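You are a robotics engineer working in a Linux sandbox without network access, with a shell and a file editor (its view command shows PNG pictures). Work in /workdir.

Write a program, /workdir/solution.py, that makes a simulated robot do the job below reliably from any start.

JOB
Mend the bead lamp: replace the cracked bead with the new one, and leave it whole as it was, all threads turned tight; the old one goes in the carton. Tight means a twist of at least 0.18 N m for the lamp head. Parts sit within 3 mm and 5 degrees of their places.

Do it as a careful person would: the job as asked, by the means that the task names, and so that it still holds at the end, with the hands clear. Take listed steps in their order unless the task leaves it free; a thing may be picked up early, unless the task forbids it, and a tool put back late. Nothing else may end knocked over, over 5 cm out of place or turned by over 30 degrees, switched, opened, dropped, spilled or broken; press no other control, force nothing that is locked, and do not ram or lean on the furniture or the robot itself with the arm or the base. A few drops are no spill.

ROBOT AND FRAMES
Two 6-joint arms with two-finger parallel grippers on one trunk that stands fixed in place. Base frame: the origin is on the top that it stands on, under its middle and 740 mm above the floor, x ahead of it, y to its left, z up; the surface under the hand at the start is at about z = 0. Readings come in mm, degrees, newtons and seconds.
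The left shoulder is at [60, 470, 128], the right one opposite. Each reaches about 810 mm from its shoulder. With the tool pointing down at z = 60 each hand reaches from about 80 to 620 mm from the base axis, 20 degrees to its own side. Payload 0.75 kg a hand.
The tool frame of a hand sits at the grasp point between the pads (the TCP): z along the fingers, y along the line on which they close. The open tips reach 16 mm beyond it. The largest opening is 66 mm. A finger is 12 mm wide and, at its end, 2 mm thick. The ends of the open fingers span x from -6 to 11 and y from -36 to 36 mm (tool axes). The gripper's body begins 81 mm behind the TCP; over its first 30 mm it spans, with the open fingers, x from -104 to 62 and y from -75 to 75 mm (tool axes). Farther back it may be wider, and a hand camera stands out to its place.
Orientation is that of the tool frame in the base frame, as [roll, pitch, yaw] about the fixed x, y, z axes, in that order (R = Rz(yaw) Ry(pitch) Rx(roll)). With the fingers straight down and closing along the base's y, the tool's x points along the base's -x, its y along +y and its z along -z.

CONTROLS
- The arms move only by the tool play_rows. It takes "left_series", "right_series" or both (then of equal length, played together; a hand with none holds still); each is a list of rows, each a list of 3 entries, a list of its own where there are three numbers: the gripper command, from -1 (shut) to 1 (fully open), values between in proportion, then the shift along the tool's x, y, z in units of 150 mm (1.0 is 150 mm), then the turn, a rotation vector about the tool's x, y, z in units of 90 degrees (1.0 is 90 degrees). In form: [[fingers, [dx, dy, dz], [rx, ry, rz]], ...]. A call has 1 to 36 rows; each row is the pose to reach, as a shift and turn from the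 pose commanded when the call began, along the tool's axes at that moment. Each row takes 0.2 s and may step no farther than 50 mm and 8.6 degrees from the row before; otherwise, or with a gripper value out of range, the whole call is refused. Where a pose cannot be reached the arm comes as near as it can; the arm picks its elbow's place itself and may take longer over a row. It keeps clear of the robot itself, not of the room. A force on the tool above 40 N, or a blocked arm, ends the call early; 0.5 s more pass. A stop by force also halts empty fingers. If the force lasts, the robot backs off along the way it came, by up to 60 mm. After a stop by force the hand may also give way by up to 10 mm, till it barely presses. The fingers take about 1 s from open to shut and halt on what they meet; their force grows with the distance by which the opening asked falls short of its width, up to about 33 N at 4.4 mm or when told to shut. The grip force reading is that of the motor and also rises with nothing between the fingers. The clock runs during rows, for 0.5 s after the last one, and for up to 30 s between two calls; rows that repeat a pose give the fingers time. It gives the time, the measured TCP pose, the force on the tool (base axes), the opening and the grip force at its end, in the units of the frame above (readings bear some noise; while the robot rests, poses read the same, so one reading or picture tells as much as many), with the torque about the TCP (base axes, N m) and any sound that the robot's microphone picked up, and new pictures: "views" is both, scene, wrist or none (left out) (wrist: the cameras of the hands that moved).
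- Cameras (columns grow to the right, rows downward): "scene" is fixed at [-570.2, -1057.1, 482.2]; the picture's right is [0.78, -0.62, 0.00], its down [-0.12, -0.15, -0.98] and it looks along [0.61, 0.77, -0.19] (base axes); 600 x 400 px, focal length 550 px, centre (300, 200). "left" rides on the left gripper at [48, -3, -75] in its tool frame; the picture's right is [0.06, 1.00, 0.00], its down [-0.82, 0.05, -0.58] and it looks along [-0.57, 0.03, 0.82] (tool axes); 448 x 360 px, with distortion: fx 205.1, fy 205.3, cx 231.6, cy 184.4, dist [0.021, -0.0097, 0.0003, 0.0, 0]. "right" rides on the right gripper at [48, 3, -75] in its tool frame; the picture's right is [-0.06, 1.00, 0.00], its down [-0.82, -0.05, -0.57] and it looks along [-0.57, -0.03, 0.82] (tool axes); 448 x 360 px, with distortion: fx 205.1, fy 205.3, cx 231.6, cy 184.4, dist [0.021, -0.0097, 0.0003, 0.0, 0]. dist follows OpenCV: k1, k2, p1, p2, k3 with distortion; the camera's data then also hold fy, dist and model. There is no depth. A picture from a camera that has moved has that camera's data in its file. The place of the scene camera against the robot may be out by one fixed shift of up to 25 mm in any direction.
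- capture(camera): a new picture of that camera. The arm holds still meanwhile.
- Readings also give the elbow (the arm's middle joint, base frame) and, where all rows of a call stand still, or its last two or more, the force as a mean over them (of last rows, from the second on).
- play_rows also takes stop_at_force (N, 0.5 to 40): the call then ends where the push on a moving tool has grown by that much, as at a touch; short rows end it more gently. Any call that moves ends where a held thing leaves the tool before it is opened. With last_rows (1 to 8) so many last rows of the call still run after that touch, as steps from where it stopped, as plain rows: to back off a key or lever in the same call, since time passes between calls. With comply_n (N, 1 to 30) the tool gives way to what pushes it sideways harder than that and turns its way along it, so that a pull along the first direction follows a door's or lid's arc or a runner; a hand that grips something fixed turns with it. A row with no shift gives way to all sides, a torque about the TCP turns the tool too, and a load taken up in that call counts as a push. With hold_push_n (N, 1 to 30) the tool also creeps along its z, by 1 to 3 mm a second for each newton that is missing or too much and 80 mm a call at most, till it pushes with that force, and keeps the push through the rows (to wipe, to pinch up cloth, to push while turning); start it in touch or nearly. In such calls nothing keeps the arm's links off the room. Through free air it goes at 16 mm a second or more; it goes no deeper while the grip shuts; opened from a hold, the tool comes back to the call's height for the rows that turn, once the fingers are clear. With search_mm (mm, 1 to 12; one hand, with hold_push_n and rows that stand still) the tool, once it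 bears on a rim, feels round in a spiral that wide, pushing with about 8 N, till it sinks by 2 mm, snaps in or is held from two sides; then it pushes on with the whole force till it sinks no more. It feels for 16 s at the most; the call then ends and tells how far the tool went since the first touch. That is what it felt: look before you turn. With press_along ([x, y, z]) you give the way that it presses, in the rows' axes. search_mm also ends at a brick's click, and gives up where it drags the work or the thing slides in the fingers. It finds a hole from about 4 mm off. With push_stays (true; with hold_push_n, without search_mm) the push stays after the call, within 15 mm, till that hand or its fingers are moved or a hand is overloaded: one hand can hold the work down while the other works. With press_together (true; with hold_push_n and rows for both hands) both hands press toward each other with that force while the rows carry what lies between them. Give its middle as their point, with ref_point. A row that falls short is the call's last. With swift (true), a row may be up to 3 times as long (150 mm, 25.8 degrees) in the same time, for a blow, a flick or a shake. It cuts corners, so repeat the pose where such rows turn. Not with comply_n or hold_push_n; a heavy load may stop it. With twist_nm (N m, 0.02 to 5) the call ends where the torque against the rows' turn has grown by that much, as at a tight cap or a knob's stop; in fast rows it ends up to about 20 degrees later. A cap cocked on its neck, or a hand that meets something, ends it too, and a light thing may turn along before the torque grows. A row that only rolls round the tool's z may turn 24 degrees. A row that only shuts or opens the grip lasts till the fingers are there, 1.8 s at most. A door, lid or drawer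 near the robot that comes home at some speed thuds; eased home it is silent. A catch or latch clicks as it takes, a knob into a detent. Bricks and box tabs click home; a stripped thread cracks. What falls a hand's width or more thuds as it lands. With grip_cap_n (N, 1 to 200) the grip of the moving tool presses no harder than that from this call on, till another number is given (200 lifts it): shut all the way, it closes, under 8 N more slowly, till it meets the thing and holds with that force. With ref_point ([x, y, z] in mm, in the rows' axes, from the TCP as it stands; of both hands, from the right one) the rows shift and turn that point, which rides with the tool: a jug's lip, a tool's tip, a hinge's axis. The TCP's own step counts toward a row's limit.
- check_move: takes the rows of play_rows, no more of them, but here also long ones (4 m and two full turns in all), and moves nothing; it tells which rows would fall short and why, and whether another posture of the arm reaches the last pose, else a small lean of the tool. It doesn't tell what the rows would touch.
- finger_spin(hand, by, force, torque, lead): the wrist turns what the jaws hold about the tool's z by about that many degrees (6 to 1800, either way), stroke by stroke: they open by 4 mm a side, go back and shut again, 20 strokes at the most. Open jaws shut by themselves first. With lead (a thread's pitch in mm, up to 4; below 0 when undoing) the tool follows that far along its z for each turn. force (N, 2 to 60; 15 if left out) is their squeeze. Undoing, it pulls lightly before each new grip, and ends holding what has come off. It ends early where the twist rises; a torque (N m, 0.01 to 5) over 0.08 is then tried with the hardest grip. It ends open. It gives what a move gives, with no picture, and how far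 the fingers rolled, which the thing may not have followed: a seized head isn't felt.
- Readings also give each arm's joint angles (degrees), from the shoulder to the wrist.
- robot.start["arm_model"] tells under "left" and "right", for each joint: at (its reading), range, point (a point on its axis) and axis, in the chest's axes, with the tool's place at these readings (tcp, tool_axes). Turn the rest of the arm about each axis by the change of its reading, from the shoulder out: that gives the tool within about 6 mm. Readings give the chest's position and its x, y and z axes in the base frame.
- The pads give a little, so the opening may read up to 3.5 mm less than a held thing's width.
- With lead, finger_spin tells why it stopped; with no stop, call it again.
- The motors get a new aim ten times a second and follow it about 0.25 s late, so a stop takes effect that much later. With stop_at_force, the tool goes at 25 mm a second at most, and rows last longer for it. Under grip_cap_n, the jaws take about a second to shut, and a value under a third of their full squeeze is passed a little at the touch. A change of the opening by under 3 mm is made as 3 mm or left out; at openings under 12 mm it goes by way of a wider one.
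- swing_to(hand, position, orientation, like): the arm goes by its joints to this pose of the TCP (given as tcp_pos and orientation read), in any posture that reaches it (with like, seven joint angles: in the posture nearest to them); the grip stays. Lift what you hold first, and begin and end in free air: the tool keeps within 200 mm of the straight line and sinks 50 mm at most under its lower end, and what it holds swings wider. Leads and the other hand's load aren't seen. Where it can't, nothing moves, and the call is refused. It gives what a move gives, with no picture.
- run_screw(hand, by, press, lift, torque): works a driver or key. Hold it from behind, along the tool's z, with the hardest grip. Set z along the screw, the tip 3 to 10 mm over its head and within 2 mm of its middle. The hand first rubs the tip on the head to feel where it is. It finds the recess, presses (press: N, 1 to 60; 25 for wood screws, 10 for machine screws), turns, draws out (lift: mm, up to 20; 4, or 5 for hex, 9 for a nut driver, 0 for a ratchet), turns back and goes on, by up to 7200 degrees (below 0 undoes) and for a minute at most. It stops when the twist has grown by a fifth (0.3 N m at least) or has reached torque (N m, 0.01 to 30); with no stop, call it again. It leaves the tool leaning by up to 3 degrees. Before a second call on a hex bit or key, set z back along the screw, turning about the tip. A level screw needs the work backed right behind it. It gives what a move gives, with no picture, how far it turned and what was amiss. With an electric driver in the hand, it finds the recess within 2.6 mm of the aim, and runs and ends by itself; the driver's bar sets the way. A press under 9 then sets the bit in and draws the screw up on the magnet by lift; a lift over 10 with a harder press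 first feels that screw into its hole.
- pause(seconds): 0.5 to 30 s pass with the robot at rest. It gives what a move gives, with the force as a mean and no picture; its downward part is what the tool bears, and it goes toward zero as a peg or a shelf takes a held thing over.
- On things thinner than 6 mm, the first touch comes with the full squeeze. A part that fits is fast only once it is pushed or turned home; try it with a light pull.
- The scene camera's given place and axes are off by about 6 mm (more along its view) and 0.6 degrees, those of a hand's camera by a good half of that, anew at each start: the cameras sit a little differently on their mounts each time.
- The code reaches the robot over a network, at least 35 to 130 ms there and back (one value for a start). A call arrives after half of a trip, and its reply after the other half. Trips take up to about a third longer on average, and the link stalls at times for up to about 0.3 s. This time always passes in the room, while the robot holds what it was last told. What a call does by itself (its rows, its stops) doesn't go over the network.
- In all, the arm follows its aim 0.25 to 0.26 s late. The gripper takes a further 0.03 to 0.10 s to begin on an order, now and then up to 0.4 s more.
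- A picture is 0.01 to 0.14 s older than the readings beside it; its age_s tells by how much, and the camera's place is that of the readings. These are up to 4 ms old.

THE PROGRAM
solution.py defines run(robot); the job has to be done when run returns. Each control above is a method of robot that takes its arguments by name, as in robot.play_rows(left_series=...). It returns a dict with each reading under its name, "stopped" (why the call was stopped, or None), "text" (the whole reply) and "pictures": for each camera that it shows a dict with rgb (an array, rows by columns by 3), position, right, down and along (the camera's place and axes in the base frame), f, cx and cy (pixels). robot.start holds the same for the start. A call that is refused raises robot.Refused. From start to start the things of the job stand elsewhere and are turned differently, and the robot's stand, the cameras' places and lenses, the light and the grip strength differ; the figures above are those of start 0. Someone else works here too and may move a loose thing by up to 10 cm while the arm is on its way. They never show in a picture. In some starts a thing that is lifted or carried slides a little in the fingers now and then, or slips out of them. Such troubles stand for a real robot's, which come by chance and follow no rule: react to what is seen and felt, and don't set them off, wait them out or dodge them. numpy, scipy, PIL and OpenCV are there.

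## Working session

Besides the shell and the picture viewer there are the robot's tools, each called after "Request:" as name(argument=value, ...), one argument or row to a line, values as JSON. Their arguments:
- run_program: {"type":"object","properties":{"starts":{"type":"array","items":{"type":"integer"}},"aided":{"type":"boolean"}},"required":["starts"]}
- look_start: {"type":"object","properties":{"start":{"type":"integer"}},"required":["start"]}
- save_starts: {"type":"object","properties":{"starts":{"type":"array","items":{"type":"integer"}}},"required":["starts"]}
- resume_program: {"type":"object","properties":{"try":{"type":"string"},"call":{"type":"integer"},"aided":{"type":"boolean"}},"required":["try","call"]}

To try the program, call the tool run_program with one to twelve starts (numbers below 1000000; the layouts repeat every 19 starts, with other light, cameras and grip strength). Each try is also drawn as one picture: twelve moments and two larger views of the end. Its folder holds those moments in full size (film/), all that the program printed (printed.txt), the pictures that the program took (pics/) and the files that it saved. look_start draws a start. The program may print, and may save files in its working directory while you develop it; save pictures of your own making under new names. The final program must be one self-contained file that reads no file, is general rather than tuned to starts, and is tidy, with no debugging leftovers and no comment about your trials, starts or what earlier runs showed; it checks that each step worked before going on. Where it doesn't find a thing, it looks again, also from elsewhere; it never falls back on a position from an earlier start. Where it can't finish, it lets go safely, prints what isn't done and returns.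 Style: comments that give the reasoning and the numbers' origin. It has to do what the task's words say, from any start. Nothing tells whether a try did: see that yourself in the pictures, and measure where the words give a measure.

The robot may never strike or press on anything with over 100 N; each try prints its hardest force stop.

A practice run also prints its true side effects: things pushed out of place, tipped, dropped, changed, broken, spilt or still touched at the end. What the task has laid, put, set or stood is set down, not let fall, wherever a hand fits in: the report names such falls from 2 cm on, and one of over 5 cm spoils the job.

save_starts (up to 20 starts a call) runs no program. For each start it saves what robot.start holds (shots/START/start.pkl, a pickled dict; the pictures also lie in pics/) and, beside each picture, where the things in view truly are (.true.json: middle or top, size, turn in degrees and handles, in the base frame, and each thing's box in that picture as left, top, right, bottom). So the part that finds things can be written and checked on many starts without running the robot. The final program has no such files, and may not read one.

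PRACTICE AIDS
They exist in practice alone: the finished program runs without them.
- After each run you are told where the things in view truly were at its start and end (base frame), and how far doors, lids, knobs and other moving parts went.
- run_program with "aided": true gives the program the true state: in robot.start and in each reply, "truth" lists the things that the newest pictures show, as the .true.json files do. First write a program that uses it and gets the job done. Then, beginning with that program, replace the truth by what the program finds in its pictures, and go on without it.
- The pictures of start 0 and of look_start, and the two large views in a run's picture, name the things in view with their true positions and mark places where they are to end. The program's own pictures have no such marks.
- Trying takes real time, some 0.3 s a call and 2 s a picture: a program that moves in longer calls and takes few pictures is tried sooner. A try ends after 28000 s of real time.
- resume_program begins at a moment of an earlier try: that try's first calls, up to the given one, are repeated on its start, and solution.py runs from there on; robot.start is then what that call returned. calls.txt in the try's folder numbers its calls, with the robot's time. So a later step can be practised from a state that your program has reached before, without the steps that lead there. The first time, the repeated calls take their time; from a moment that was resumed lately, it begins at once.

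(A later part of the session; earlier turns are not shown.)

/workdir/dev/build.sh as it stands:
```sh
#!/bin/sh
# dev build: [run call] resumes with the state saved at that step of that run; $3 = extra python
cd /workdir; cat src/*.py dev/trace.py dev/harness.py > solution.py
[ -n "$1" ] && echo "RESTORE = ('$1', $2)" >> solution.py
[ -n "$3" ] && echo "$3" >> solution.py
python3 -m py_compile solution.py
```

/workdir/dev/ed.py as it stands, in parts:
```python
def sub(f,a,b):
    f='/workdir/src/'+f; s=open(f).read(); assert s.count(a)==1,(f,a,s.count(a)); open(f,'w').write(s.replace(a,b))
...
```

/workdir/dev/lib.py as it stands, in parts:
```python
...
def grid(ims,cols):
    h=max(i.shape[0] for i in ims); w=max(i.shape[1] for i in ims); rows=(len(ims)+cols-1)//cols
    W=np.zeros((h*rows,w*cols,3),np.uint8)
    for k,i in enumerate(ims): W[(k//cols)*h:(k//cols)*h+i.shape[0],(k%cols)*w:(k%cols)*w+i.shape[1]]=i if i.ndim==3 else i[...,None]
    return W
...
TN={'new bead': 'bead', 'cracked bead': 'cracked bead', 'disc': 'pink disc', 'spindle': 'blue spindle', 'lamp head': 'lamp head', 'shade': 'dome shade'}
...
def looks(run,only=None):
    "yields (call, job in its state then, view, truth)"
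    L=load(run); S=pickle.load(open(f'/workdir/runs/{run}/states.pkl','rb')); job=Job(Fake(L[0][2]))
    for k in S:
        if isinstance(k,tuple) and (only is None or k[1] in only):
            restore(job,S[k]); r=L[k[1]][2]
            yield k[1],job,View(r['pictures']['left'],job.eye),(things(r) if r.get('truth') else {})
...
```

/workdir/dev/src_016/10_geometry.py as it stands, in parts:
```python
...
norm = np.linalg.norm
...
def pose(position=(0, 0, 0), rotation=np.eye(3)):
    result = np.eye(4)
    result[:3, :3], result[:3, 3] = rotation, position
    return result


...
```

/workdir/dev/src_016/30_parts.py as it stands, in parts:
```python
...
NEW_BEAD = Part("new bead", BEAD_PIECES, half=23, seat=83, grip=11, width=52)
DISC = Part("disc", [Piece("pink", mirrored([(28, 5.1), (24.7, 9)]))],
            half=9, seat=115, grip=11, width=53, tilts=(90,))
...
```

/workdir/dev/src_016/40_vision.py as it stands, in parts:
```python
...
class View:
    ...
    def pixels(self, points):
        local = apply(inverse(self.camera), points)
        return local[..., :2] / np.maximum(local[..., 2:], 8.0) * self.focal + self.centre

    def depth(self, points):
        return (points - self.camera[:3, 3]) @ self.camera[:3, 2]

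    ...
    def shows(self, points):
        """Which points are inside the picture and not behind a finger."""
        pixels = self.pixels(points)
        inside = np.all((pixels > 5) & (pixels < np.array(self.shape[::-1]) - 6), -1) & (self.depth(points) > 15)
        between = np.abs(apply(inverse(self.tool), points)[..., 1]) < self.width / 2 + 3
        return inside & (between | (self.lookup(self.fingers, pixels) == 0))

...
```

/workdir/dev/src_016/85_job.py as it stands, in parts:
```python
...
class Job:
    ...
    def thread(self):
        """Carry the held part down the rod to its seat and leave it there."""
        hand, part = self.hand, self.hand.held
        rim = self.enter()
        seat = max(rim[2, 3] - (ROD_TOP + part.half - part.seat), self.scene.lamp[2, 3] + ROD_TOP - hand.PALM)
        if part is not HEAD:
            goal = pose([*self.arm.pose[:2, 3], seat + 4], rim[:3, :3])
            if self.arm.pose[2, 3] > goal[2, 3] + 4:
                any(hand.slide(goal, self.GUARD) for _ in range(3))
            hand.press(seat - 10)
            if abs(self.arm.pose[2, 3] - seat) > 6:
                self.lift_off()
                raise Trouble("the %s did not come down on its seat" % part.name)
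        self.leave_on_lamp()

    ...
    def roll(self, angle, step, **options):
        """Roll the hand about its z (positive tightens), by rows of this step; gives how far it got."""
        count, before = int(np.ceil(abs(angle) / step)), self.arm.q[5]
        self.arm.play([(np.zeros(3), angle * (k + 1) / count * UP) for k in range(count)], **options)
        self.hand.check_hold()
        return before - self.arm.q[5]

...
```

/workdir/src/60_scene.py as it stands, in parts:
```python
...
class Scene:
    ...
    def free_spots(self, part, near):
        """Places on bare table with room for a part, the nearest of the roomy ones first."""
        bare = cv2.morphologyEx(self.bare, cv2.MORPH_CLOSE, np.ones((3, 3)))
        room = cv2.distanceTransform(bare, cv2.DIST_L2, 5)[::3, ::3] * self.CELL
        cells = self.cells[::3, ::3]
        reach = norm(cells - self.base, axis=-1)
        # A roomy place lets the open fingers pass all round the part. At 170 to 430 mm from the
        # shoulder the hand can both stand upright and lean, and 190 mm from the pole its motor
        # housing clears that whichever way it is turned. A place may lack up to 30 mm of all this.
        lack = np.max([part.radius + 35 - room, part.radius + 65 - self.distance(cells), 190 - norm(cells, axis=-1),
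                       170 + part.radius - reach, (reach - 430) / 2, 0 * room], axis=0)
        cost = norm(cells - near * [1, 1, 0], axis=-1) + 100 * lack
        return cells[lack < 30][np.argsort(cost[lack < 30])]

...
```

View /tmp/o.png

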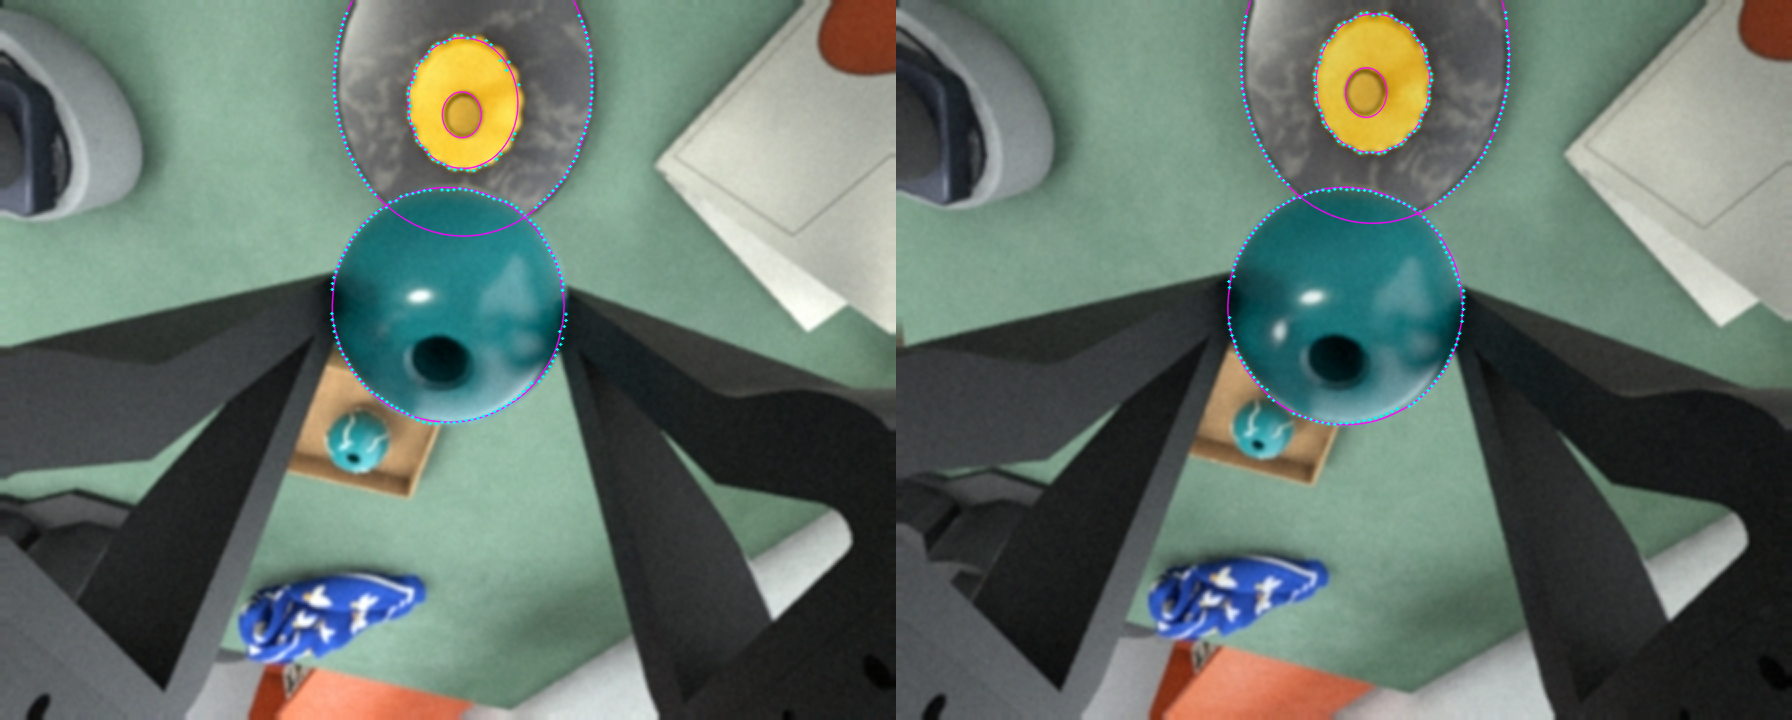

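```bash
cd /workdir && cat > /tmp/e.py <<'EOF'
exec(open('/workdir/dev/ed.py').read())
sub('85_job.py','''            if abs(self.arm.pose[2, 3] - seat) > 6:
''','''            if abs(self.arm.pose[2, 3] - seat) > 9:  # half the thinnest part
''')
sub('60_scene.py','''        cost = norm(cells - near * [1, 1, 0], axis=-1) + 100 * lack
''','''        # The robot stands at the table's edge, over which a part could roll.
        cost = norm(cells - near * [1, 1, 0], axis=-1) + 100 * lack + 3 * np.maximum(0, 120 - cells[..., 0])
''')
EOF
python3 /tmp/e.py; for r in runs/016_*; do echo "$(basename $r): $(awk '/>> tighten/{f=1} f&&/turn_head/' $r/trace.txt | sed 's/.*-> \([A-Za-z]*\) turned \([-0-9.]*\) M \([-0-9.]*\) at \[[^,]*,[^,]*, \([0-9.]*\)\].*/\1 \2 M\3 z\4;/' | tr '\n' ' ')"; done; grep -h "STOP.*torque" runs/016_*/trace.txt | cut -c1-200 | head -24
```

```text
016_start21: False 319.47 M0.04 z190.41; False 638.77 M0.01 z188.0; False 957.94 M0.02 z185.78; True 1094.84 M-0.17 z188.26; True 1111.01 M-0.04 z187.19; 
016_start40: False 319.25 M0.05 z188.99; False 638.25 M0.05 z190.65; False 957.51 M0.03 z186.08; True 1089.82 M-0.1 z191.12; True 1108.96 M-0.05 z187.46; 
016_start57: False 319.55 M0.04 z193.94; False 639.32 M0.04 z185.76; False 958.82 M0.03 z191.17; True 1112.23 M-0.1 z188.6; True 1133.78 M-0.08 z184.89; 
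016_start58: False 319.15 M0.01 z187.33; False 638.52 M0.05 z193.09; False 957.97 M0.04 z188.15; True 1083.29 M-0.18 z189.5; True 1098.29 M-0.14 z185.25; 
016_start59: False 319.25 M0.03 z187.52; False 638.67 M0.01 z191.23; False 957.81 M0.02 z186.2; True 1086.08 M-0.17 z187.0; True 1097.72 M-0.15 z187.26; 
016_start60: 
016_start61: False 319.27 M0.02 z190.83; False 638.43 M0.07 z193.01; False 957.23 M0.06 z188.07; True 1083.67 M-0.14 z190.97; True 1092.69 M-0.11 z185.07; 
016_start62: False 319.0 M0.04 z190.8; False 638.5 M0.02 z189.7; False 957.86 M0.04 z188.39; True 1083.71 M-0.12 z185.93; True 1099.01 M-0.27 z185.56; 
016_start63: False 319.57 M0.02 z191.65; False 639.03 M0.1 z187.62; False 958.4 M0.04 z186.44; True 1111.99 M-0.15 z186.87; True 1134.22 M-0.2 z184.94; 
016_start64: False 319.55 M0.02 z191.94; False 638.94 M0.04 z192.68; False 958.39 M0.03 z187.92; True 1102.79 M-0.12 z186.31; True 1118.98 M-0.04 z186.13; 
016_start65: False 319.23 M0.04 z191.0; False 639.05 M0.04 z186.62; False 958.54 M0.04 z191.28; True 1094.98 M-0.12 z191.24; True 1110.69 M-0.09 z185.93; 
016_start78: False 319.6 M0.0 z190.91; False 639.2 M0.07 z188.22; False 958.45 M0.02 z187.07; True 1104.15 M-0.17 z187.78; True 1115.89 M-0.1 z188.02; 
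[362 607]      STOP: stopped in row 15 (left hand): the torque grew by the amount asked; the commanded pose is now the measured one
[368 616]      STOP: stopped in row 10 (left hand): the torque grew by the amount asked; the commanded pose is now the measured one
[349 606]      STOP: stopped in row 14 (left hand): the torque grew by the amount asked; the commanded pose is now the measured one
[357 618]      STOP: stopped in row 11 (left hand): the torque grew by the amount asked; the commanded pose is now the measured one
[331 538]      STOP: stopped in row 16 (left hand): the torque grew by the amount asked; the commanded pose is now the measured one
[337 550]      STOP: stopped in row 12 (left hand): the torque grew by the amount asked; the commanded pose is now the measured one
[304 468]      STOP: stopped in row 14 (left hand): the torque grew by the amount asked; the commanded pose is now the measured one
[310 477]      STOP: stopped in row 9 (left hand): the torque grew by the amount asked; the commanded pose is now the measured one
[370 622]      STOP: stopped in row 15 (left hand): the torque grew by the amount asked; the commanded pose is now the measured one
[377 632]      STOP: stopped in row 7 (left hand): the torque grew by the amount asked; the commanded pose is now the measured one
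[307 483]      STOP: stopped in row 14 (left hand): the torque grew by the amount asked; the commanded pose is now the measured one
[313 492]      STOP: stopped in row 6 (left hand): the torque grew by the amount asked; the commanded pose is now the measured one
[318 526]      STOP: stopped in row 14 (left hand): the torque grew by the amount asked; the commanded pose is now the measured one
[323 534]      STOP: stopped in row 9 (left hand): the torque grew by the amount asked; the commanded pose is now the measured one
[384 629]      STOP: stopped in row 17 (left hand): the torque grew by the amount asked; the commanded pose is now the measured one
[389 639]      STOP: stopped in row 13 (left hand): the torque grew by the amount asked; the commanded pose is now the measured one
[313 508]      STOP: stopped in row 16 (left hand): the torque grew by the amount asked; the commanded pose is now the measured one
[318 518]      STOP: stopped in row 10 (left hand): the torque grew by the amount asked; the commanded pose is now the measured one
[306 504]      STOP: stopped in row 15 (left hand): the torque grew by the amount asked; the commanded pose is now the measured one
[312 515]      STOP: stopped in row 9 (left hand): the torque grew by the amount asked; the commanded pose is now the measured one
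[359 606]      STOP: stopped in row 16 (left hand): the torque grew by the amount asked; the commanded pose is now the measured one
[364 615]      STOP: stopped in row 7 (left hand): the torque grew by the amount asked; the commanded pose is now the measured one
```

```bash
cd /workdir && for r in runs/016_*; do echo "$(basename $r): $(grep -A4 '>> comes_off' $r/trace.txt | grep 'slide\|spot_lamp' | head -3| sed 's/.*slide \[[^,]*,[^,]*, \([0-9.]*\)\].*-> \([A-Za-z]*\) at \[[^,]*,[^,]*, \([0-9.]*\)\] F \(.*\)/goal \1 \2 at \3 F\4;/; s/.*spot_lamp . -> S(\([0-9.]*\) n[0-9]* \[[^,]*,[^,]*, \([-0-9.]*\)\].*/lamp \1 z\2/' | tr '\n' ' ')"; done; grep -h "   check" runs/016_*/trace.txt | cut -c1-200; python3 dev/entries.py 016
```

```text
016_start21: goal 212.2 True at 209.99 F[-1.4, 6.0, -4.0]; lamp 0.90 z1.4 goal 216.3 True at 217.58 F[-1.6, 6.5, -4.1]; 
016_start40: goal 209.1 True at 211.25 F[-1.3, 5.9, -3.0]; lamp 0.89 z1.5 goal 213.3 True at 214.06 F[-2.0, 5.9, -4.6]; 
016_start57: goal 210.0 True at 206.96 F[0.0, -1.4, -4.3]; lamp 0.89 z1.4 goal 214.2 True at 215.09 F[-0.4, -2.0, -3.5]; 
016_start58: goal 210.5 True at 208.62 F[0.0, -0.3, -4.4]; lamp 0.89 z-1.9 goal 214.3 True at 214.26 F[-0.7, -1.2, -4.2]; 
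016_start59: goal 210.6 True at 211.95 F[-1.9, 6.5, -4.1]; lamp 0.87 z1.3 goal 214.9 True at 214.8 F[-1.2, 5.4, -2.9]; 
016_start60: goal 208.0 True at 208.27 F[0.5, 0.3, -3.8]; lamp 0.90 z1.6 goal 212.2 True at 212.8 F[-0.3, -0.4, -3.5]; 
016_start61: goal 212.5 True at 212.94 F[0.3, -0.9, -3.1]; lamp 0.86 z-1.5 goal 216.3 True at 217.56 F[0.5, -0.7, -3.5]; 
016_start62: goal 213.4 True at 211.77 F[0.9, -0.7, -3.8]; lamp 0.91 z1.6 goal 217.4 True at 217.46 F[0.9, 0.6, -3.8]; 
016_start63: goal 211.5 True at 211.78 F[-0.1, 0.5, -4.0]; lamp 0.88 z1.4 goal 215.6 True at 215.13 F[0.6, -0.8, -2.9]; 
016_start64: goal 208.7 True at 211.14 F[0.4, -0.1, -3.4]; lamp 0.88 z1.5 goal 212.7 True at 213.19 F[0.4, -0.4, -4.3]; 
016_start65: goal 210.2 True at 209.92 F[-0.7, -0.3, -3.7]; lamp 0.87 z1.3 goal 214.1 True at 214.57 F[0.7, -0.3, -3.8]; 
016_start78: goal 208.8 True at 205.18 F[-2.2, 4.3, -4.2]; lamp 0.87 z1.4 goal 212.8 True at 214.44 F[-2.1, 5.1, -4.3]; 
[405 663]    check S(0.93 n122 [177.2, 25.5, -0.6] ax[0.001, -0.002, 1.0]) [185.0, 27.0, 85.0] t0 [186.0, 27.0, 208.0] t0
[405 663]    check S(0.82 n137 [178.5, 23.2, 207.9] ax[-0.004, 0.017, 1.0]) [185.0, 27.0, 85.0] t0 [186.0, 27.0, 208.0] t0
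[394 665]    check S(0.94 n116 [177.5, 25.5, -0.2] ax[-0.004, -0.006, 1.0]) [185.0, 27.0, 85.0] t0 [185.0, 28.0, 208.0] t0
[394 665]    check S(0.84 n137 [178.3, 22.9, 208.3] ax[-0.005, 0.018, 1.0]) [185.0, 27.0, 85.0] t0 [185.0, 28.0, 208.0] t0
[372 598]    check S(0.89 n122 [180.3, 169.6, -0.2] ax[0.004, -0.001, 1.0]) [182.0, 175.0, 85.0] t0 [182.0, 175.0, 208.0] t0
[372 598]    check S(0.83 n138 [182.7, 169.4, 210.1] ax[-0.013, 0.013, 1.0]) [182.0, 175.0, 85.0] t0 [182.0, 175.0, 208.0] t0
[348 531]    check S(0.98 n122 [94.7, 230.7, -3.1] ax[-0.006, -0.002, 1.0]) [95.0, 233.0, 85.0] t0 [95.0, 233.0, 208.0] t0
[348 531]    check S(0.83 n138 [92.9, 229.4, 207.2] ax[0.019, -0.003, 1.0]) [95.0, 233.0, 85.0] t0 [95.0, 233.0, 208.0] t0
[416 682]    check S(0.94 n118 [178.5, 28.3, -0.8] ax[-0.0, -0.006, 1.0]) [186.0, 30.0, 85.0] t0 [186.0, 30.0, 208.0] t0
[416 682]    check S(0.83 n137 [179.5, 25.6, 207.7] ax[-0.006, 0.02, 1.0]) [186.0, 30.0, 85.0] t0 [186.0, 30.0, 208.0] t0
[350 544]    check S(0.99 n127 [114.3, 235.0, -1.5] ax[-0.008, 0.002, 1.0]) [104.0, 236.0, 85.0] t0 [104.0, 236.0, 208.0] t0
[350 544]    check S(0.82 n136 [112.0, 234.5, 208.3] ax[0.021, 0.003, 1.0]) [104.0, 236.0, 85.0] t0 [104.0, 236.0, 208.0] t0
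[362 590]    check S(0.92 n126 [137.6, 229.6, -0.7] ax[0.004, 0.009, 1.0]) [135.0, 229.0, 85.0] t0 [134.0, 229.0, 208.0] t0
[362 590]    check S(0.80 n133 [139.8, 231.4, 208.3] ax[-0.016, -0.01, 1.0]) [135.0, 229.0, 85.0] t0 [134.0, 229.0, 208.0] t0
[444 713]    check S(0.94 n123 [208.2, 120.3, -2.8] ax[0.005, -0.013, 1.0]) [218.0, 128.0, 85.0] t0 [217.0, 128.0, 208.0] t0
[444 713]    check S(0.79 n136 [207.9, 116.4, 207.2] ax[0.005, 0.017, 1.0]) [218.0, 128.0, 85.0] t0 [217.0, 128.0, 208.0] t0
[357 577]    check S(0.97 n123 [123.0, 196.9, 0.5] ax[0.003, -0.0, 1.0]) [122.0, 198.0, 85.0] t0 [122.0, 198.0, 208.0] t0
[357 577]    check S(0.82 n140 [124.6, 195.7, 209.8] ax[-0.016, 0.011, 1.0]) [122.0, 198.0, 85.0] t0 [122.0, 198.0, 208.0] t0
[348 566]    check S(0.94 n121 [170.3, 74.1, -1.1] ax[0.003, -0.006, 1.0]) [164.0, 71.0, 85.0] t0 [164.0, 72.0, 208.0] t0
[348 566]    check S(0.77 n138 [171.4, 71.5, 208.4] ax[-0.002, 0.014, 1.0]) [164.0, 71.0, 85.0] t0 [164.0, 72.0, 208.0] t0
[401 661]    check S(0.95 n122 [179.4, 27.1, -1.3] ax[-0.005, -0.006, 1.0]) [188.0, 28.0, 85.0] t0 [187.0, 29.0, 208.0] t0
[401 661]    check S(0.85 n137 [179.9, 24.8, 207.7] ax[-0.006, 0.014, 1.0]) [188.0, 28.0, 85.0] t0 [187.0, 29.0, 208.0] t0
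56 entries 0 searches
```

```bash
cd /workdir && dev/build.sh
```

```text
(no output)
```

Request:
run_program(
  starts=[60,79,66,67,68,69,70,71,72,73,74,75],
  aided=true,
)

```text
start 60: the program ran to its end; ended at 556 s after 354 calls; force stops 0; side effects: none; picture: runs/017_start60/film.png
truly, at the start (base frame, mm): lamp foot middle [214.0, 212.0, 85.0], turned -68.0 degrees; yellow drum middle [214.0, 212.0, 45.0], turned -68.0 degrees; bead middle [241.0, 455.0, 31.0], turned 43.0 degrees; pink disc middle [214.0, 212.0, 115.0], turned -68.0 degrees; blue spindle middle [214.0, 212.0, 141.0], turned -68.0 degrees; dome shade middle [214.0, 212.0, 208.0], turned -68.0 degrees; cracked bead middle [214.0, 212.0, 83.0], turned -68.0 degrees; scrap tray top [231.0, -41.0, 4.0], turned -98.0 degrees; leaflet middle [467.0, 445.0, 133.0], turned -83.0 degrees; scarf middle [307.0, -371.0, 25.0], its own corners [[291.0, -389.0, 6.0], [272.0, -489.0, 36.0], [252.0, -434.0, 53.0], [410.0, -254.0, 1.0]], 25% lying open; small board middle [241.0, 418.0, 4.0], turned -64.0 degrees
truly, at the end (base frame, mm): lamp foot middle [214.0, 212.0, 85.0], turned -68.0 degrees; yellow drum middle [214.0, 212.0, 45.0], turned -68.0 degrees; bead middle [214.0, 212.0, 83.0], turned -13.0 degrees; pink disc middle [213.0, 211.0, 115.0], turned -69.0 degrees; blue spindle middle [213.0, 212.0, 141.0], turned -70.0 degrees; dome shade middle [213.0, 212.0, 208.0], turned -69.0 degrees; cracked bead middle [226.0, -40.0, 27.0], turned -80.0 degrees; scrap tray top [231.0, -41.0, 4.0], turned -98.0 degrees; scarf middle [307.0, -371.0, 25.0], its own corners [[291.0, -389.0, 6.0], [272.0, -489.0, 36.0], [252.0, -434.0, 53.0], [410.0, -254.0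, 1.0]], 25% lying open; leaflet middle [467.0, 445.0, 133.0], turned -83.0 degrees; small board middle [241.0, 418.0, 4.0], turned -64.0 degrees
The lamp is mended.
real 930 s, cpu 12 s, clock 556, calls 354, pictures 89

start 79: the program ran to its end; ended at 574 s after 358 calls; force stops 0; side effects: none; picture: runs/017_start79/film.png
truly, at the start (base frame, mm): lamp foot middle [214.0, 212.0, 85.0], turned -68.0 degrees; yellow drum middle [214.0, 212.0, 45.0], turned -68.0 degrees; bead middle [241.0, 455.0, 31.0], turned 43.0 degrees; pink disc middle [214.0, 212.0, 115.0], turned -68.0 degrees; blue spindle middle [214.0, 212.0, 141.0], turned -68.0 degrees; dome shade middle [214.0, 212.0, 208.0], turned -68.0 degrees; cracked bead middle [214.0, 212.0, 83.0], turned -68.0 degrees; scrap tray top [231.0, -41.0, 4.0], turned -98.0 degrees; leaflet middle [467.0, 445.0, 133.0], turned -83.0 degrees; scarf middle [307.0, -371.0, 25.0], its own corners [[291.0, -389.0, 6.0], [272.0, -489.0, 36.0], [252.0, -434.0, 53.0], [410.0, -254.0, 1.0]], 25% lying open; small board middle [241.0, 418.0, 4.0], turned -64.0 degrees
truly, at the end (base frame, mm): lamp foot middle [213.0, 212.0, 85.0], turned -68.0 degrees; yellow drum middle [213.0, 212.0, 45.0], turned -68.0 degrees; bead middle [214.0, 211.0, 83.0], turned -13.0 degrees; pink disc middle [213.0, 212.0, 115.0], turned -70.0 degrees; blue spindle middle [213.0, 212.0, 141.0], turned -69.0 degrees; dome shade middle [213.0, 212.0, 208.0], turned -65.0 degrees; cracked bead middle [225.0, -41.0, 27.0], turned -80.0 degrees; scrap tray top [231.0, -41.0, 4.0], turned -98.0 degrees; scarf middle [307.0, -371.0, 25.0], its own corners [[291.0, -389.0, 6.0], [272.0, -489.0, 36.0], [252.0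, -434.0, 53.0], [410.0, -254.0, 1.0]], 25% lying open; leaflet middle [467.0, 445.0, 133.0], turned -83.0 degrees; small board middle [241.0, 418.0, 4.0], turned -64.0 degrees
The lamp is mended.
real 993 s, cpu 13 s, clock 574, calls 358, pictures 89

start 66: the program ran to its end; ended at 545 s after 369 calls; force stops 0; side effects: none; picture: runs/017_start66/film.png
truly, at the start (base frame, mm): lamp foot middle [202.0, 253.0, 85.0], turned -28.0 degrees; yellow drum middle [202.0, 253.0, 45.0], turned -28.0 degrees; bead middle [220.0, 417.0, 31.0], turned 104.0 degrees; pink disc middle [202.0, 253.0, 115.0], turned -28.0 degrees; blue spindle middle [202.0, 253.0, 141.0], turned -28.0 degrees; dome shade middle [202.0, 253.0, 208.0], turned -28.0 degrees; cracked bead middle [202.0, 253.0, 83.0], turned -28.0 degrees; scrap tray top [262.0, -53.0, 4.0], turned -117.0 degrees; scarf middle [307.0, -371.0, 25.0], its own corners [[291.0, -389.0, 6.0], [272.0, -489.0, 36.0], [252.0, -434.0, 53.0], [410.0, -254.0, 1.0]], 25% lying open; leaflet middle [477.0, 419.0, 133.0], turned -85.0 degrees; small board middle [240.0, 474.0, 4.0], turned -81.0 degrees
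truly, at the end (base frame, mm): lamp foot middle [206.0, 252.0, 85.0], turned -31.0 degrees; yellow drum middle [206.0, 252.0, 45.0], turned -31.0 degrees; bead middle [205.0, 252.0, 83.0], turned 60.0 degrees; pink disc middle [206.0, 253.0, 115.0], turned -33.0 degrees; blue spindle middle [206.0, 253.0, 141.0], turned -28.0 degrees; dome shade middle [205.0, 253.0, 208.0], turned -21.0 degrees; cracked bead middle [262.0, -50.0, 27.0], turned -40.0 degrees; scarf middle [307.0, -371.0, 25.0], its own corners [[291.0, -389.0, 6.0], [272.0, -489.0, 36.0], [252.0, -434.0, 53.0], [410.0, -254.0, 1.0]], 25% lying open; small board middle [240.0, 475.0, 4.0], turned -81.0 degrees; leaflet middle [477.0, 419.0, 133.0], turned -85.0 degrees
Trouble: the new bead slipped out of the fingers
The lamp is mended.
real 938 s, cpu 13 s, clock 544, calls 369, pictures 95

start 67: the program ran to its end; ended at 537 s after 338 calls; force stops 0; side effects: none; picture: runs/017_start67/film.png
truly, at the start (base frame, mm): lamp foot middle [111.0, 202.0, 85.0], turned -156.0 degrees; yellow drum middle [111.0, 202.0, 45.0], turned -156.0 degrees; bead middle [300.0, 407.0, 31.0], turned 69.0 degrees; pink disc middle [111.0, 202.0, 115.0], turned -156.0 degrees; blue spindle middle [111.0, 202.0, 141.0], turned -156.0 degrees; dome shade middle [111.0, 202.0, 208.0], turned -156.0 degrees; cracked bead middle [111.0, 202.0, 83.0], turned -156.0 degrees; scrap tray top [263.0, -90.0, 4.0], turned -82.0 degrees; leaflet middle [470.0, 349.0, 133.0], turned -97.0 degrees; scarf middle [307.0, -471.0, 25.0], its own corners [[291.0, -489.0, 6.0], [272.0, -589.0, 36.0], [252.0, -534.0, 53.0], [410.0, -354.0, 1.0]], 25% lying open; small board middle [255.0, 383.0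, 4.0], turned -95.0 degrees
truly, at the end (base frame, mm): lamp foot middle [111.0, 201.0, 85.0], turned -155.0 degrees; yellow drum middle [111.0, 201.0, 45.0], turned -155.0 degrees; bead middle [111.0, 201.0, 83.0], turned 3.0 degrees; pink disc middle [111.0, 202.0, 115.0], turned -155.0 degrees; blue spindle middle [111.0, 202.0, 141.0], turned -153.0 degrees; dome shade middle [111.0, 202.0, 208.0], turned -157.0 degrees; cracked bead middle [266.0, -89.0, 27.0], turned -145.0 degrees; scrap tray top [263.0, -90.0, 4.0], turned -82.0 degrees; scarf middle [307.0, -471.0, 25.0], its own corners [[291.0, -489.0, 6.0], [272.0, -589.0, 36.0], [252.0, -534.0, 53.0], [410.0, -354.0, 1.0]], 25% lying open; small board middle [255.0, 383.0, 4.0], turned -95.0 degrees; leaflet middle [470.0, 349.0, 133.0], turned -97.0 degrees
The lamp is mended.
real 882 s, cpu 12 s, clock 537, calls 338, pictures 89

start 68: the program ran to its end; ended at 532 s after 339 calls; force stops 0; side effects: none; picture: runs/017_start68/film.png
truly, at the start (base frame, mm): lamp foot middle [199.0, 174.0, 85.0], turned -69.0 degrees; yellow drum middle [199.0, 174.0, 45.0], turned -69.0 degrees; bead middle [223.0, 447.0, 31.0], turned -140.0 degrees; pink disc middle [199.0, 174.0, 115.0], turned -69.0 degrees; dome shade middle [199.0, 174.0, 208.0], turned -69.0 degrees; cracked bead middle [199.0, 174.0, 83.0], turned -69.0 degrees; scrap tray top [257.0, -39.0, 4.0], turned -112.0 degrees; leaflet middle [499.0, 405.0, 133.0], turned -89.0 degrees; scarf middle [307.0, -371.0, 25.0], its own corners [[291.0, -389.0, 6.0], [272.0, -489.0, 36.0], [252.0, -434.0, 53.0], [410.0, -254.0, 1.0]], 25% lying open; small board middle [270.0, 417.0, 4.0], turned -62.0 degrees
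truly, at the end (base frame, mm): lamp foot middle [199.0, 174.0, 85.0], turned -70.0 degrees; yellow drum middle [199.0, 174.0, 45.0], turned -70.0 degrees; bead middle [200.0, 174.0, 83.0], turned 162.0 degrees; pink disc middle [199.0, 174.0, 115.0], turned -69.0 degrees; blue spindle middle [199.0, 174.0, 141.0], turned -66.0 degrees; dome shade middle [199.0, 175.0, 208.0], turned -67.0 degrees; cracked bead middle [252.0, -41.0, 27.0], turned -73.0 degrees; scrap tray top [257.0, -39.0, 4.0], turned -112.0 degrees; scarf middle [307.0, -371.0, 25.0], its own corners [[291.0, -389.0, 6.0], [272.0, -489.0, 36.0], [252.0, -434.0, 53.0], [410.0, -254.0, 1.0]], 25% lying open; small board middle [270.0, 417.0, 4.0], turned -62.0 degrees; leaflet middle [499.0, 405.0, 133.0], turned -89.0 degrees
The lamp is mended.
real 900 s, cpu 12 s, clock 532, calls 339, pictures 89

start 69: the program ran to its end; ended at 559 s after 356 calls; force stops 0; side effects: none; picture: runs/017_start69/film.png
truly, at the start (base frame, mm): lamp foot middle [179.0, 181.0, 85.0], turned -103.0 degrees; yellow drum middle [179.0, 181.0, 45.0], turned -103.0 degrees; bead middle [302.0, 445.0, 31.0], turned -92.0 degrees; pink disc middle [179.0, 181.0, 115.0], turned -103.0 degrees; blue spindle middle [179.0, 181.0, 141.0], turned -103.0 degrees; dome shade middle [179.0, 181.0, 208.0], turned -103.0 degrees; cracked bead middle [179.0, 181.0, 83.0], turned -103.0 degrees; scrap tray top [244.0, -52.0, 4.0], turned -96.0 degrees; leaflet middle [494.0, 429.0, 133.0], turned -81.0 degrees; scarf middle [307.0, -371.0, 25.0], its own corners [[291.0, -389.0, 6.0], [272.0, -489.0, 36.0], [252.0, -434.0, 53.0], [410.0, -254.0, 1.0]], 25% lying open; small board middle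 [260.0, 425.0, 4.0], turned -69.0 degrees
truly, at the end (base frame, mm): lamp foot middle [180.0, 180.0, 85.0], turned -105.0 degrees; yellow drum middle [180.0, 180.0, 45.0], turned -105.0 degrees; bead middle [180.0, 180.0, 83.0], turned -155.0 degrees; pink disc middle [180.0, 180.0, 115.0], turned -109.0 degrees; blue spindle middle [180.0, 180.0, 141.0], turned -110.0 degrees; dome shade middle [180.0, 180.0, 208.0], turned -97.0 degrees; cracked bead middle [242.0, -49.0, 27.0], turned -106.0 degrees; scrap tray top [244.0, -51.0, 4.0], turned -96.0 degrees; scarf middle [307.0, -371.0, 25.0], its own corners [[291.0, -389.0, 6.0], [272.0, -489.0, 36.0], [252.0, -434.0, 53.0], [410.0, -254.0, 1.0]], 25% lying open; small board middle [260.0, 425.0, 4.0], turned -69.0 degrees; leaflet middle [494.0, 429.0, 133.0], turned -81.0 degrees
The lamp is mended.
real 918 s, cpu 12 s, clock 559, calls 356, pictures 89

start 70: the program ran to its end; ended at 557 s after 344 calls; force stops 0; side effects: none; picture: runs/017_start70/film.png
truly, at the start (base frame, mm): lamp foot middle [192.0, 175.0, 85.0], turned -122.0 degrees; yellow drum middle [192.0, 175.0, 45.0], turned -122.0 degrees; bead middle [200.0, 457.0, 31.0], turned -51.0 degrees; pink disc middle [192.0, 175.0, 115.0], turned -122.0 degrees; blue spindle middle [192.0, 175.0, 141.0], turned -122.0 degrees; dome shade middle [192.0, 175.0, 208.0], turned -122.0 degrees; cracked bead middle [192.0, 175.0, 83.0], turned -122.0 degrees; scrap tray top [259.0, -27.0, 4.0], turned -103.0 degrees; scarf middle [307.0, -371.0, 25.0], its own corners [[291.0, -389.0, 6.0], [272.0, -489.0, 36.0], [252.0, -434.0, 53.0], [410.0, -254.0, 1.0]], 25% lying open; leaflet middle [499.0, 422.0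, 133.0], turned -84.0 degrees; small board middle [239.0, 434.0, 4.0], turned -97.0 degrees
truly, at the end (base frame, mm): lamp foot middle [192.0, 176.0, 85.0], turned -122.0 degrees; yellow drum middle [192.0, 176.0, 45.0], turned -122.0 degrees; bead middle [192.0, 176.0, 83.0], turned -111.0 degrees; pink disc middle [192.0, 176.0, 115.0], turned -118.0 degrees; blue spindle middle [192.0, 176.0, 141.0], turned -124.0 degrees; dome shade middle [192.0, 176.0, 208.0], turned -121.0 degrees; cracked bead middle [253.0, -23.0, 27.0], turned -124.0 degrees; scrap tray top [259.0, -28.0, 4.0], turned -103.0 degrees; scarf middle [307.0, -371.0, 25.0], its own corners [[291.0, -389.0, 6.0], [272.0, -489.0, 36.0], [252.0, -434.0, 53.0], [410.0, -254.0, 1.0]], 25% lying open; small board middle [239.0, 434.0, 4.0], turned -97.0 degrees; leaflet middle [499.0, 422.0, 133.0], turned -84.0 degrees
The lamp is mended.
real 940 s, cpu 12 s, clock 557, calls 344, pictures 89

start 71: the program ran to its end; ended at 536 s after 357 calls; force stops 0; side effects: none; picture: runs/017_start71/film.png
truly, at the start (base frame, mm): lamp foot middle [195.0, 249.0, 85.0], turned -48.0 degrees; yellow drum middle [195.0, 249.0, 45.0], turned -48.0 degrees; bead middle [270.0, 463.0, 31.0], turned -94.0 degrees; pink disc middle [195.0, 249.0, 115.0], turned -48.0 degrees; blue spindle middle [195.0, 249.0, 141.0], turned -48.0 degrees; dome shade middle [195.0, 249.0, 208.0], turned -48.0 degrees; cracked bead middle [195.0, 249.0, 83.0], turned -48.0 degrees; leaflet middle [508.0, 421.0, 133.0], turned -82.0 degrees; scarf middle [307.0, -371.0, 25.0], its own corners [[291.0, -389.0, 6.0], [272.0, -489.0, 36.0], [252.0, -434.0, 53.0], [410.0, -254.0, 1.0]],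 25% lying open; small board middle [275.0, 494.0, 4.0], turned -79.0 degrees
truly, at the end (base frame, mm): lamp foot middle [195.0, 249.0, 85.0], turned -48.0 degrees; yellow drum middle [195.0, 249.0, 45.0], turned -48.0 degrees; bead middle [195.0, 250.0, 83.0], turned -151.0 degrees; pink disc middle [194.0, 250.0, 115.0], turned -45.0 degrees; blue spindle middle [194.0, 250.0, 141.0], turned -51.0 degrees; dome shade middle [195.0, 250.0, 208.0], turned -45.0 degrees; cracked bead middle [258.0, -2.0, 27.0], turned -59.0 degrees; scarf middle [307.0, -371.0, 25.0], its own corners [[291.0, -389.0, 6.0], [272.0, -489.0, 36.0], [252.0, -434.0, 53.0], [410.0, -254.0, 1.0]], 25% lying open; small board middle [275.0, 494.0, 4.0], turned -79.0 degrees; leaflet middle [508.0, 421.0, 133.0], turned -82.0 degrees
The lamp is mended.
real 891 s, cpu 12 s, clock 536, calls 357, pictures 89

start 72: the program ran to its end; ended at 524 s after 346 calls; force stops 0; side effects: none; picture: runs/017_start72/film.png
truly, at the start (base frame, mm): lamp foot middle [232.0, 147.0, 85.0], turned -103.0 degrees; yellow drum middle [232.0, 147.0, 45.0], turned -103.0 degrees; bead middle [254.0, 477.0, 31.0], turned -177.0 degrees; pink disc middle [232.0, 147.0, 115.0], turned -103.0 degrees; blue spindle middle [232.0, 147.0, 141.0], turned -103.0 degrees; dome shade middle [232.0, 147.0, 208.0], turned -103.0 degrees; cracked bead middle [232.0, 147.0, 83.0], turned -103.0 degrees; scrap tray top [252.0, -27.0, 4.0], turned -79.0 degrees; scarf middle [307.0, -371.0, 25.0], its own corners [[291.0, -389.0, 6.0], [272.0, -489.0, 36.0], [252.0, -434.0, 53.0], [410.0, -254.0, 1.0]], 25% lying open; leaflet middle [474.0, 419.0, 133.0], turned -90.0 degrees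; small board middle [238.0, 519.0, 4.0], turned -78.0 degrees
truly, at the end (base frame, mm): lamp foot middle [233.0, 149.0, 85.0], turned -103.0 degrees; yellow drum middle [233.0, 149.0, 45.0], turned -103.0 degrees; bead middle [233.0, 150.0, 83.0], turned 120.0 degrees; pink disc middle [233.0, 150.0, 115.0], turned -101.0 degrees; blue spindle middle [233.0, 150.0, 141.0], turned -94.0 degrees; dome shade middle [232.0, 150.0, 208.0], turned -99.0 degrees; cracked bead middle [247.0, -26.0, 27.0], turned -106.0 degrees; scrap tray top [252.0, -26.0, 4.0], turned -79.0 degrees; scarf middle [307.0, -371.0, 25.0], its own corners [[291.0, -389.0, 6.0], [272.0, -489.0, 36.0], [252.0, -434.0, 53.0], [410.0, -254.0, 1.0]], 25% lying open; small board middle [238.0, 519.0, 4.0], turned -78.0 degrees; leaflet middle [474.0, 419.0, 133.0], turned -90.0 degrees
Trouble: the shade slipped out of the fingers
The lamp is mended.
real 892 s, cpu 12 s, clock 524, calls 346, pictures 88

start 73: the program ran to its end; ended at 576 s after 349 calls; force stops 0; side effects: none; picture: runs/017_start73/film.png
truly, at the start (base frame, mm): lamp foot middle [174.0, 169.0, 85.0], turned -134.0 degrees; yellow drum middle [174.0, 169.0, 45.0], turned -134.0 degrees; bead middle [218.0, 354.0, 31.0], turned -12.0 degrees; pink disc middle [174.0, 169.0, 115.0], turned -134.0 degrees; dome shade middle [174.0, 169.0, 208.0], turned -134.0 degrees; cracked bead middle [174.0, 169.0, 83.0], turned -134.0 degrees; scrap tray top [230.0, -106.0, 4.0], turned -110.0 degrees; scarf middle [307.0, -471.0, 25.0], its own corners [[291.0, -489.0, 6.0], [272.0, -589.0, 36.0], [252.0, -534.0, 53.0], [410.0, -354.0, 1.0]], 25% lying open; leaflet middle [462.0, 353.0,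 133.0], turned -101.0 degrees; small board middle [248.0, 378.0, 4.0], turned -98.0 degrees
truly, at the end (base frame, mm): lamp foot middle [174.0, 169.0, 85.0], turned -135.0 degrees; yellow drum middle [174.0, 169.0, 45.0], turned -135.0 degrees; bead middle [174.0, 170.0, 83.0], turned -45.0 degrees; pink disc middle [174.0, 170.0, 115.0], turned -137.0 degrees; blue spindle middle [174.0, 170.0, 141.0], turned -138.0 degrees; dome shade middle [174.0, 170.0, 208.0], turned -137.0 degrees; cracked bead middle [226.0, -106.0, 27.0], turned -142.0 degrees; scrap tray top [230.0, -106.0, 4.0], turned -110.0 degrees; scarf middle [307.0, -471.0, 25.0], its own corners [[291.0, -489.0, 6.0], [272.0, -589.0, 36.0], [252.0, -534.0, 53.0], [410.0, -354.0, 1.0]], 25% lying open; small board middle [248.0, 378.0, 4.0], turned -98.0 degrees; leaflet middle [462.0, 353.0, 133.0], turned -101.0 degrees
The lamp is mended.
real 1005 s, cpu 12 s, clock 576, calls 349, pictures 89

start 74: the program ran to its end; ended at 530 s after 345 calls; force stops 0; side effects: none; picture: runs/017_start74/film.png
truly, at the start (base frame, mm): lamp foot middle [124.0, 165.0, 85.0], turned -34.0 degrees; yellow drum middle [124.0, 165.0, 45.0], turned -34.0 degrees; bead middle [226.0, 504.0, 31.0], turned -113.0 degrees; pink disc middle [124.0, 165.0, 115.0], turned -34.0 degrees; dome shade middle [124.0, 165.0, 208.0], turned -34.0 degrees; cracked bead middle [124.0, 165.0, 83.0], turned -34.0 degrees; scrap tray top [249.0, -64.0, 4.0], turned -75.0 degrees; leaflet middle [507.0, 414.0, 133.0], turned -81.0 degrees; scarf middle [307.0, -371.0, 25.0], its own corners [[291.0, -389.0, 6.0], [272.0, -489.0, 36.0], [252.0, -434.0, 53.0], [410.0, -254.0, 1.0]], 25%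 lying open; small board middle [258.0, 507.0, 4.0], turned -90.0 degrees
truly, at the end (base frame, mm): lamp foot middle [124.0, 164.0, 85.0], turned -32.0 degrees; yellow drum middle [124.0, 164.0, 45.0], turned -32.0 degrees; bead middle [124.0, 164.0, 83.0], turned 156.0 degrees; pink disc middle [124.0, 165.0, 115.0], turned -29.0 degrees; blue spindle middle [124.0, 164.0, 141.0], turned -31.0 degrees; dome shade middle [123.0, 164.0, 208.0], turned -36.0 degrees; cracked bead middle [250.0, -59.0, 27.0], turned -25.0 degrees; scrap tray top [249.0, -64.0, 4.0], turned -75.0 degrees; scarf middle [307.0, -371.0, 25.0], its own corners [[291.0, -389.0, 6.0], [272.0, -489.0, 36.0], [252.0, -434.0, 53.0], [410.0, -254.0, 1.0]], 25% lying open; small board middle [258.0, 507.0, 4.0], turned -90.0 degrees; leaflet middle [507.0, 414.0, 133.0], turned -81.0 degrees
The lamp is mended.
real 908 s, cpu 12 s, clock 530, calls 345, pictures 89

start 75: the program ran to its end; ended at 567 s after 354 calls; force stops 0; side effects: none; picture: runs/017_start75/film.png
truly, at the start (base frame, mm): lamp foot middle [97.0, 192.0, 85.0], turned -32.0 degrees; yellow drum middle [97.0, 192.0, 45.0], turned -32.0 degrees; bead middle [235.0, 373.0, 31.0], turned -159.0 degrees; pink disc middle [97.0, 192.0, 115.0], turned -32.0 degrees; dome shade middle [97.0, 192.0, 208.0], turned -32.0 degrees; cracked bead middle [97.0, 192.0, 83.0], turned -32.0 degrees; leaflet middle [442.0, 383.0, 133.0], turned -85.0 degrees; scarf middle [257.0, -421.0, 25.0], its own corners [[241.0, -439.0, 6.0], [222.0, -539.0, 36.0], [202.0, -484.0, 53.0], [360.0, -304.0, 1.0]], 25% lying open; small board middle [226.0, 397.0, 4.0], turned -113.0 degrees
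truly, at the end (base frame, mm): lamp foot middle [96.0, 192.0, 85.0], turned -33.0 degrees; yellow drum middle [96.0, 192.0, 45.0], turned -33.0 degrees; bead middle [96.0, 192.0, 83.0], turned 147.0 degrees; pink disc middle [96.0, 193.0, 115.0], turned -34.0 degrees; blue spindle middle [96.0, 193.0, 141.0], turned -35.0 degrees; dome shade middle [96.0, 193.0, 208.0], turned -34.0 degrees; cracked bead middle [181.0, -49.0, 27.0], turned -26.0 degrees; scarf middle [257.0, -421.0, 25.0], its own corners [[241.0, -439.0, 6.0], [222.0, -539.0, 36.0], [202.0, -484.0, 53.0], [360.0, -304.0, 1.0]], 25% lying open; leaflet middle [442.0, 383.0, 133.0], turned -85.0 degrees; small board middle [226.0, 397.0, 4.0], turned -113.0 degrees
The lamp is mended.
real 906 s, cpu 13 s, clock 567, calls 354, pictures 89
```

```bash
cd /workdir && cat > /tmp/a.py <<'EOF'
exec(open('/workdir/dev/lib.py').read())
ims=[]
def crop(v,p,R,txt):
    c=v.pixels(p); r=R*v.focal[0]/v.depth(p)*1.25
    M=np.array([[150/r,0,150-c[0]*150/r],[0,150/r,150-c[1]*150/r]])
    im=cv2.warpAffine((v.rgb[:,:,::-1]*255).astype(np.uint8),M,(300,300),flags=cv2.INTER_CUBIC)
    cv2.putText(im,txt,(4,14),0,.45,(0,0,0),3); cv2.putText(im,txt,(4,14),0,.45,(255,255,255),1); return im
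for run,part in (('016_start65',NEW_BEAD),('016_start64',NEW_BEAD),('016_start57',DISC),('016_start64',DISC)):
    got=[]
    for n,job,v,T in looks(run):
        t=T.get(TN[part.name])
        if not t: continue
        if job.hand.held is part: p=(v.tool@job.hand.hold)[:3,3]
        elif part in job.scene.loose: p=job.scene.loose[part][:3,3]
        else: continue
        if v.depth(p)<190 and v.shows(p): got.append(crop(v,p,part.radius,'%s %d t%s'%(run[4:],n,t.get('tilt'))))
    ims+=(got[-6:]+[np.zeros((300,300,3),np.uint8)]*6)[:6]
cv2.imwrite('/tmp/o.png',grid(ims,6))
EOF
python3 /tmp/a.py; cat start0/pics/*.true.json 2>/dev/null | head -c 1500; ls shots | head
```

```text
0
1
10
11
12
13
14
15
16
17
```

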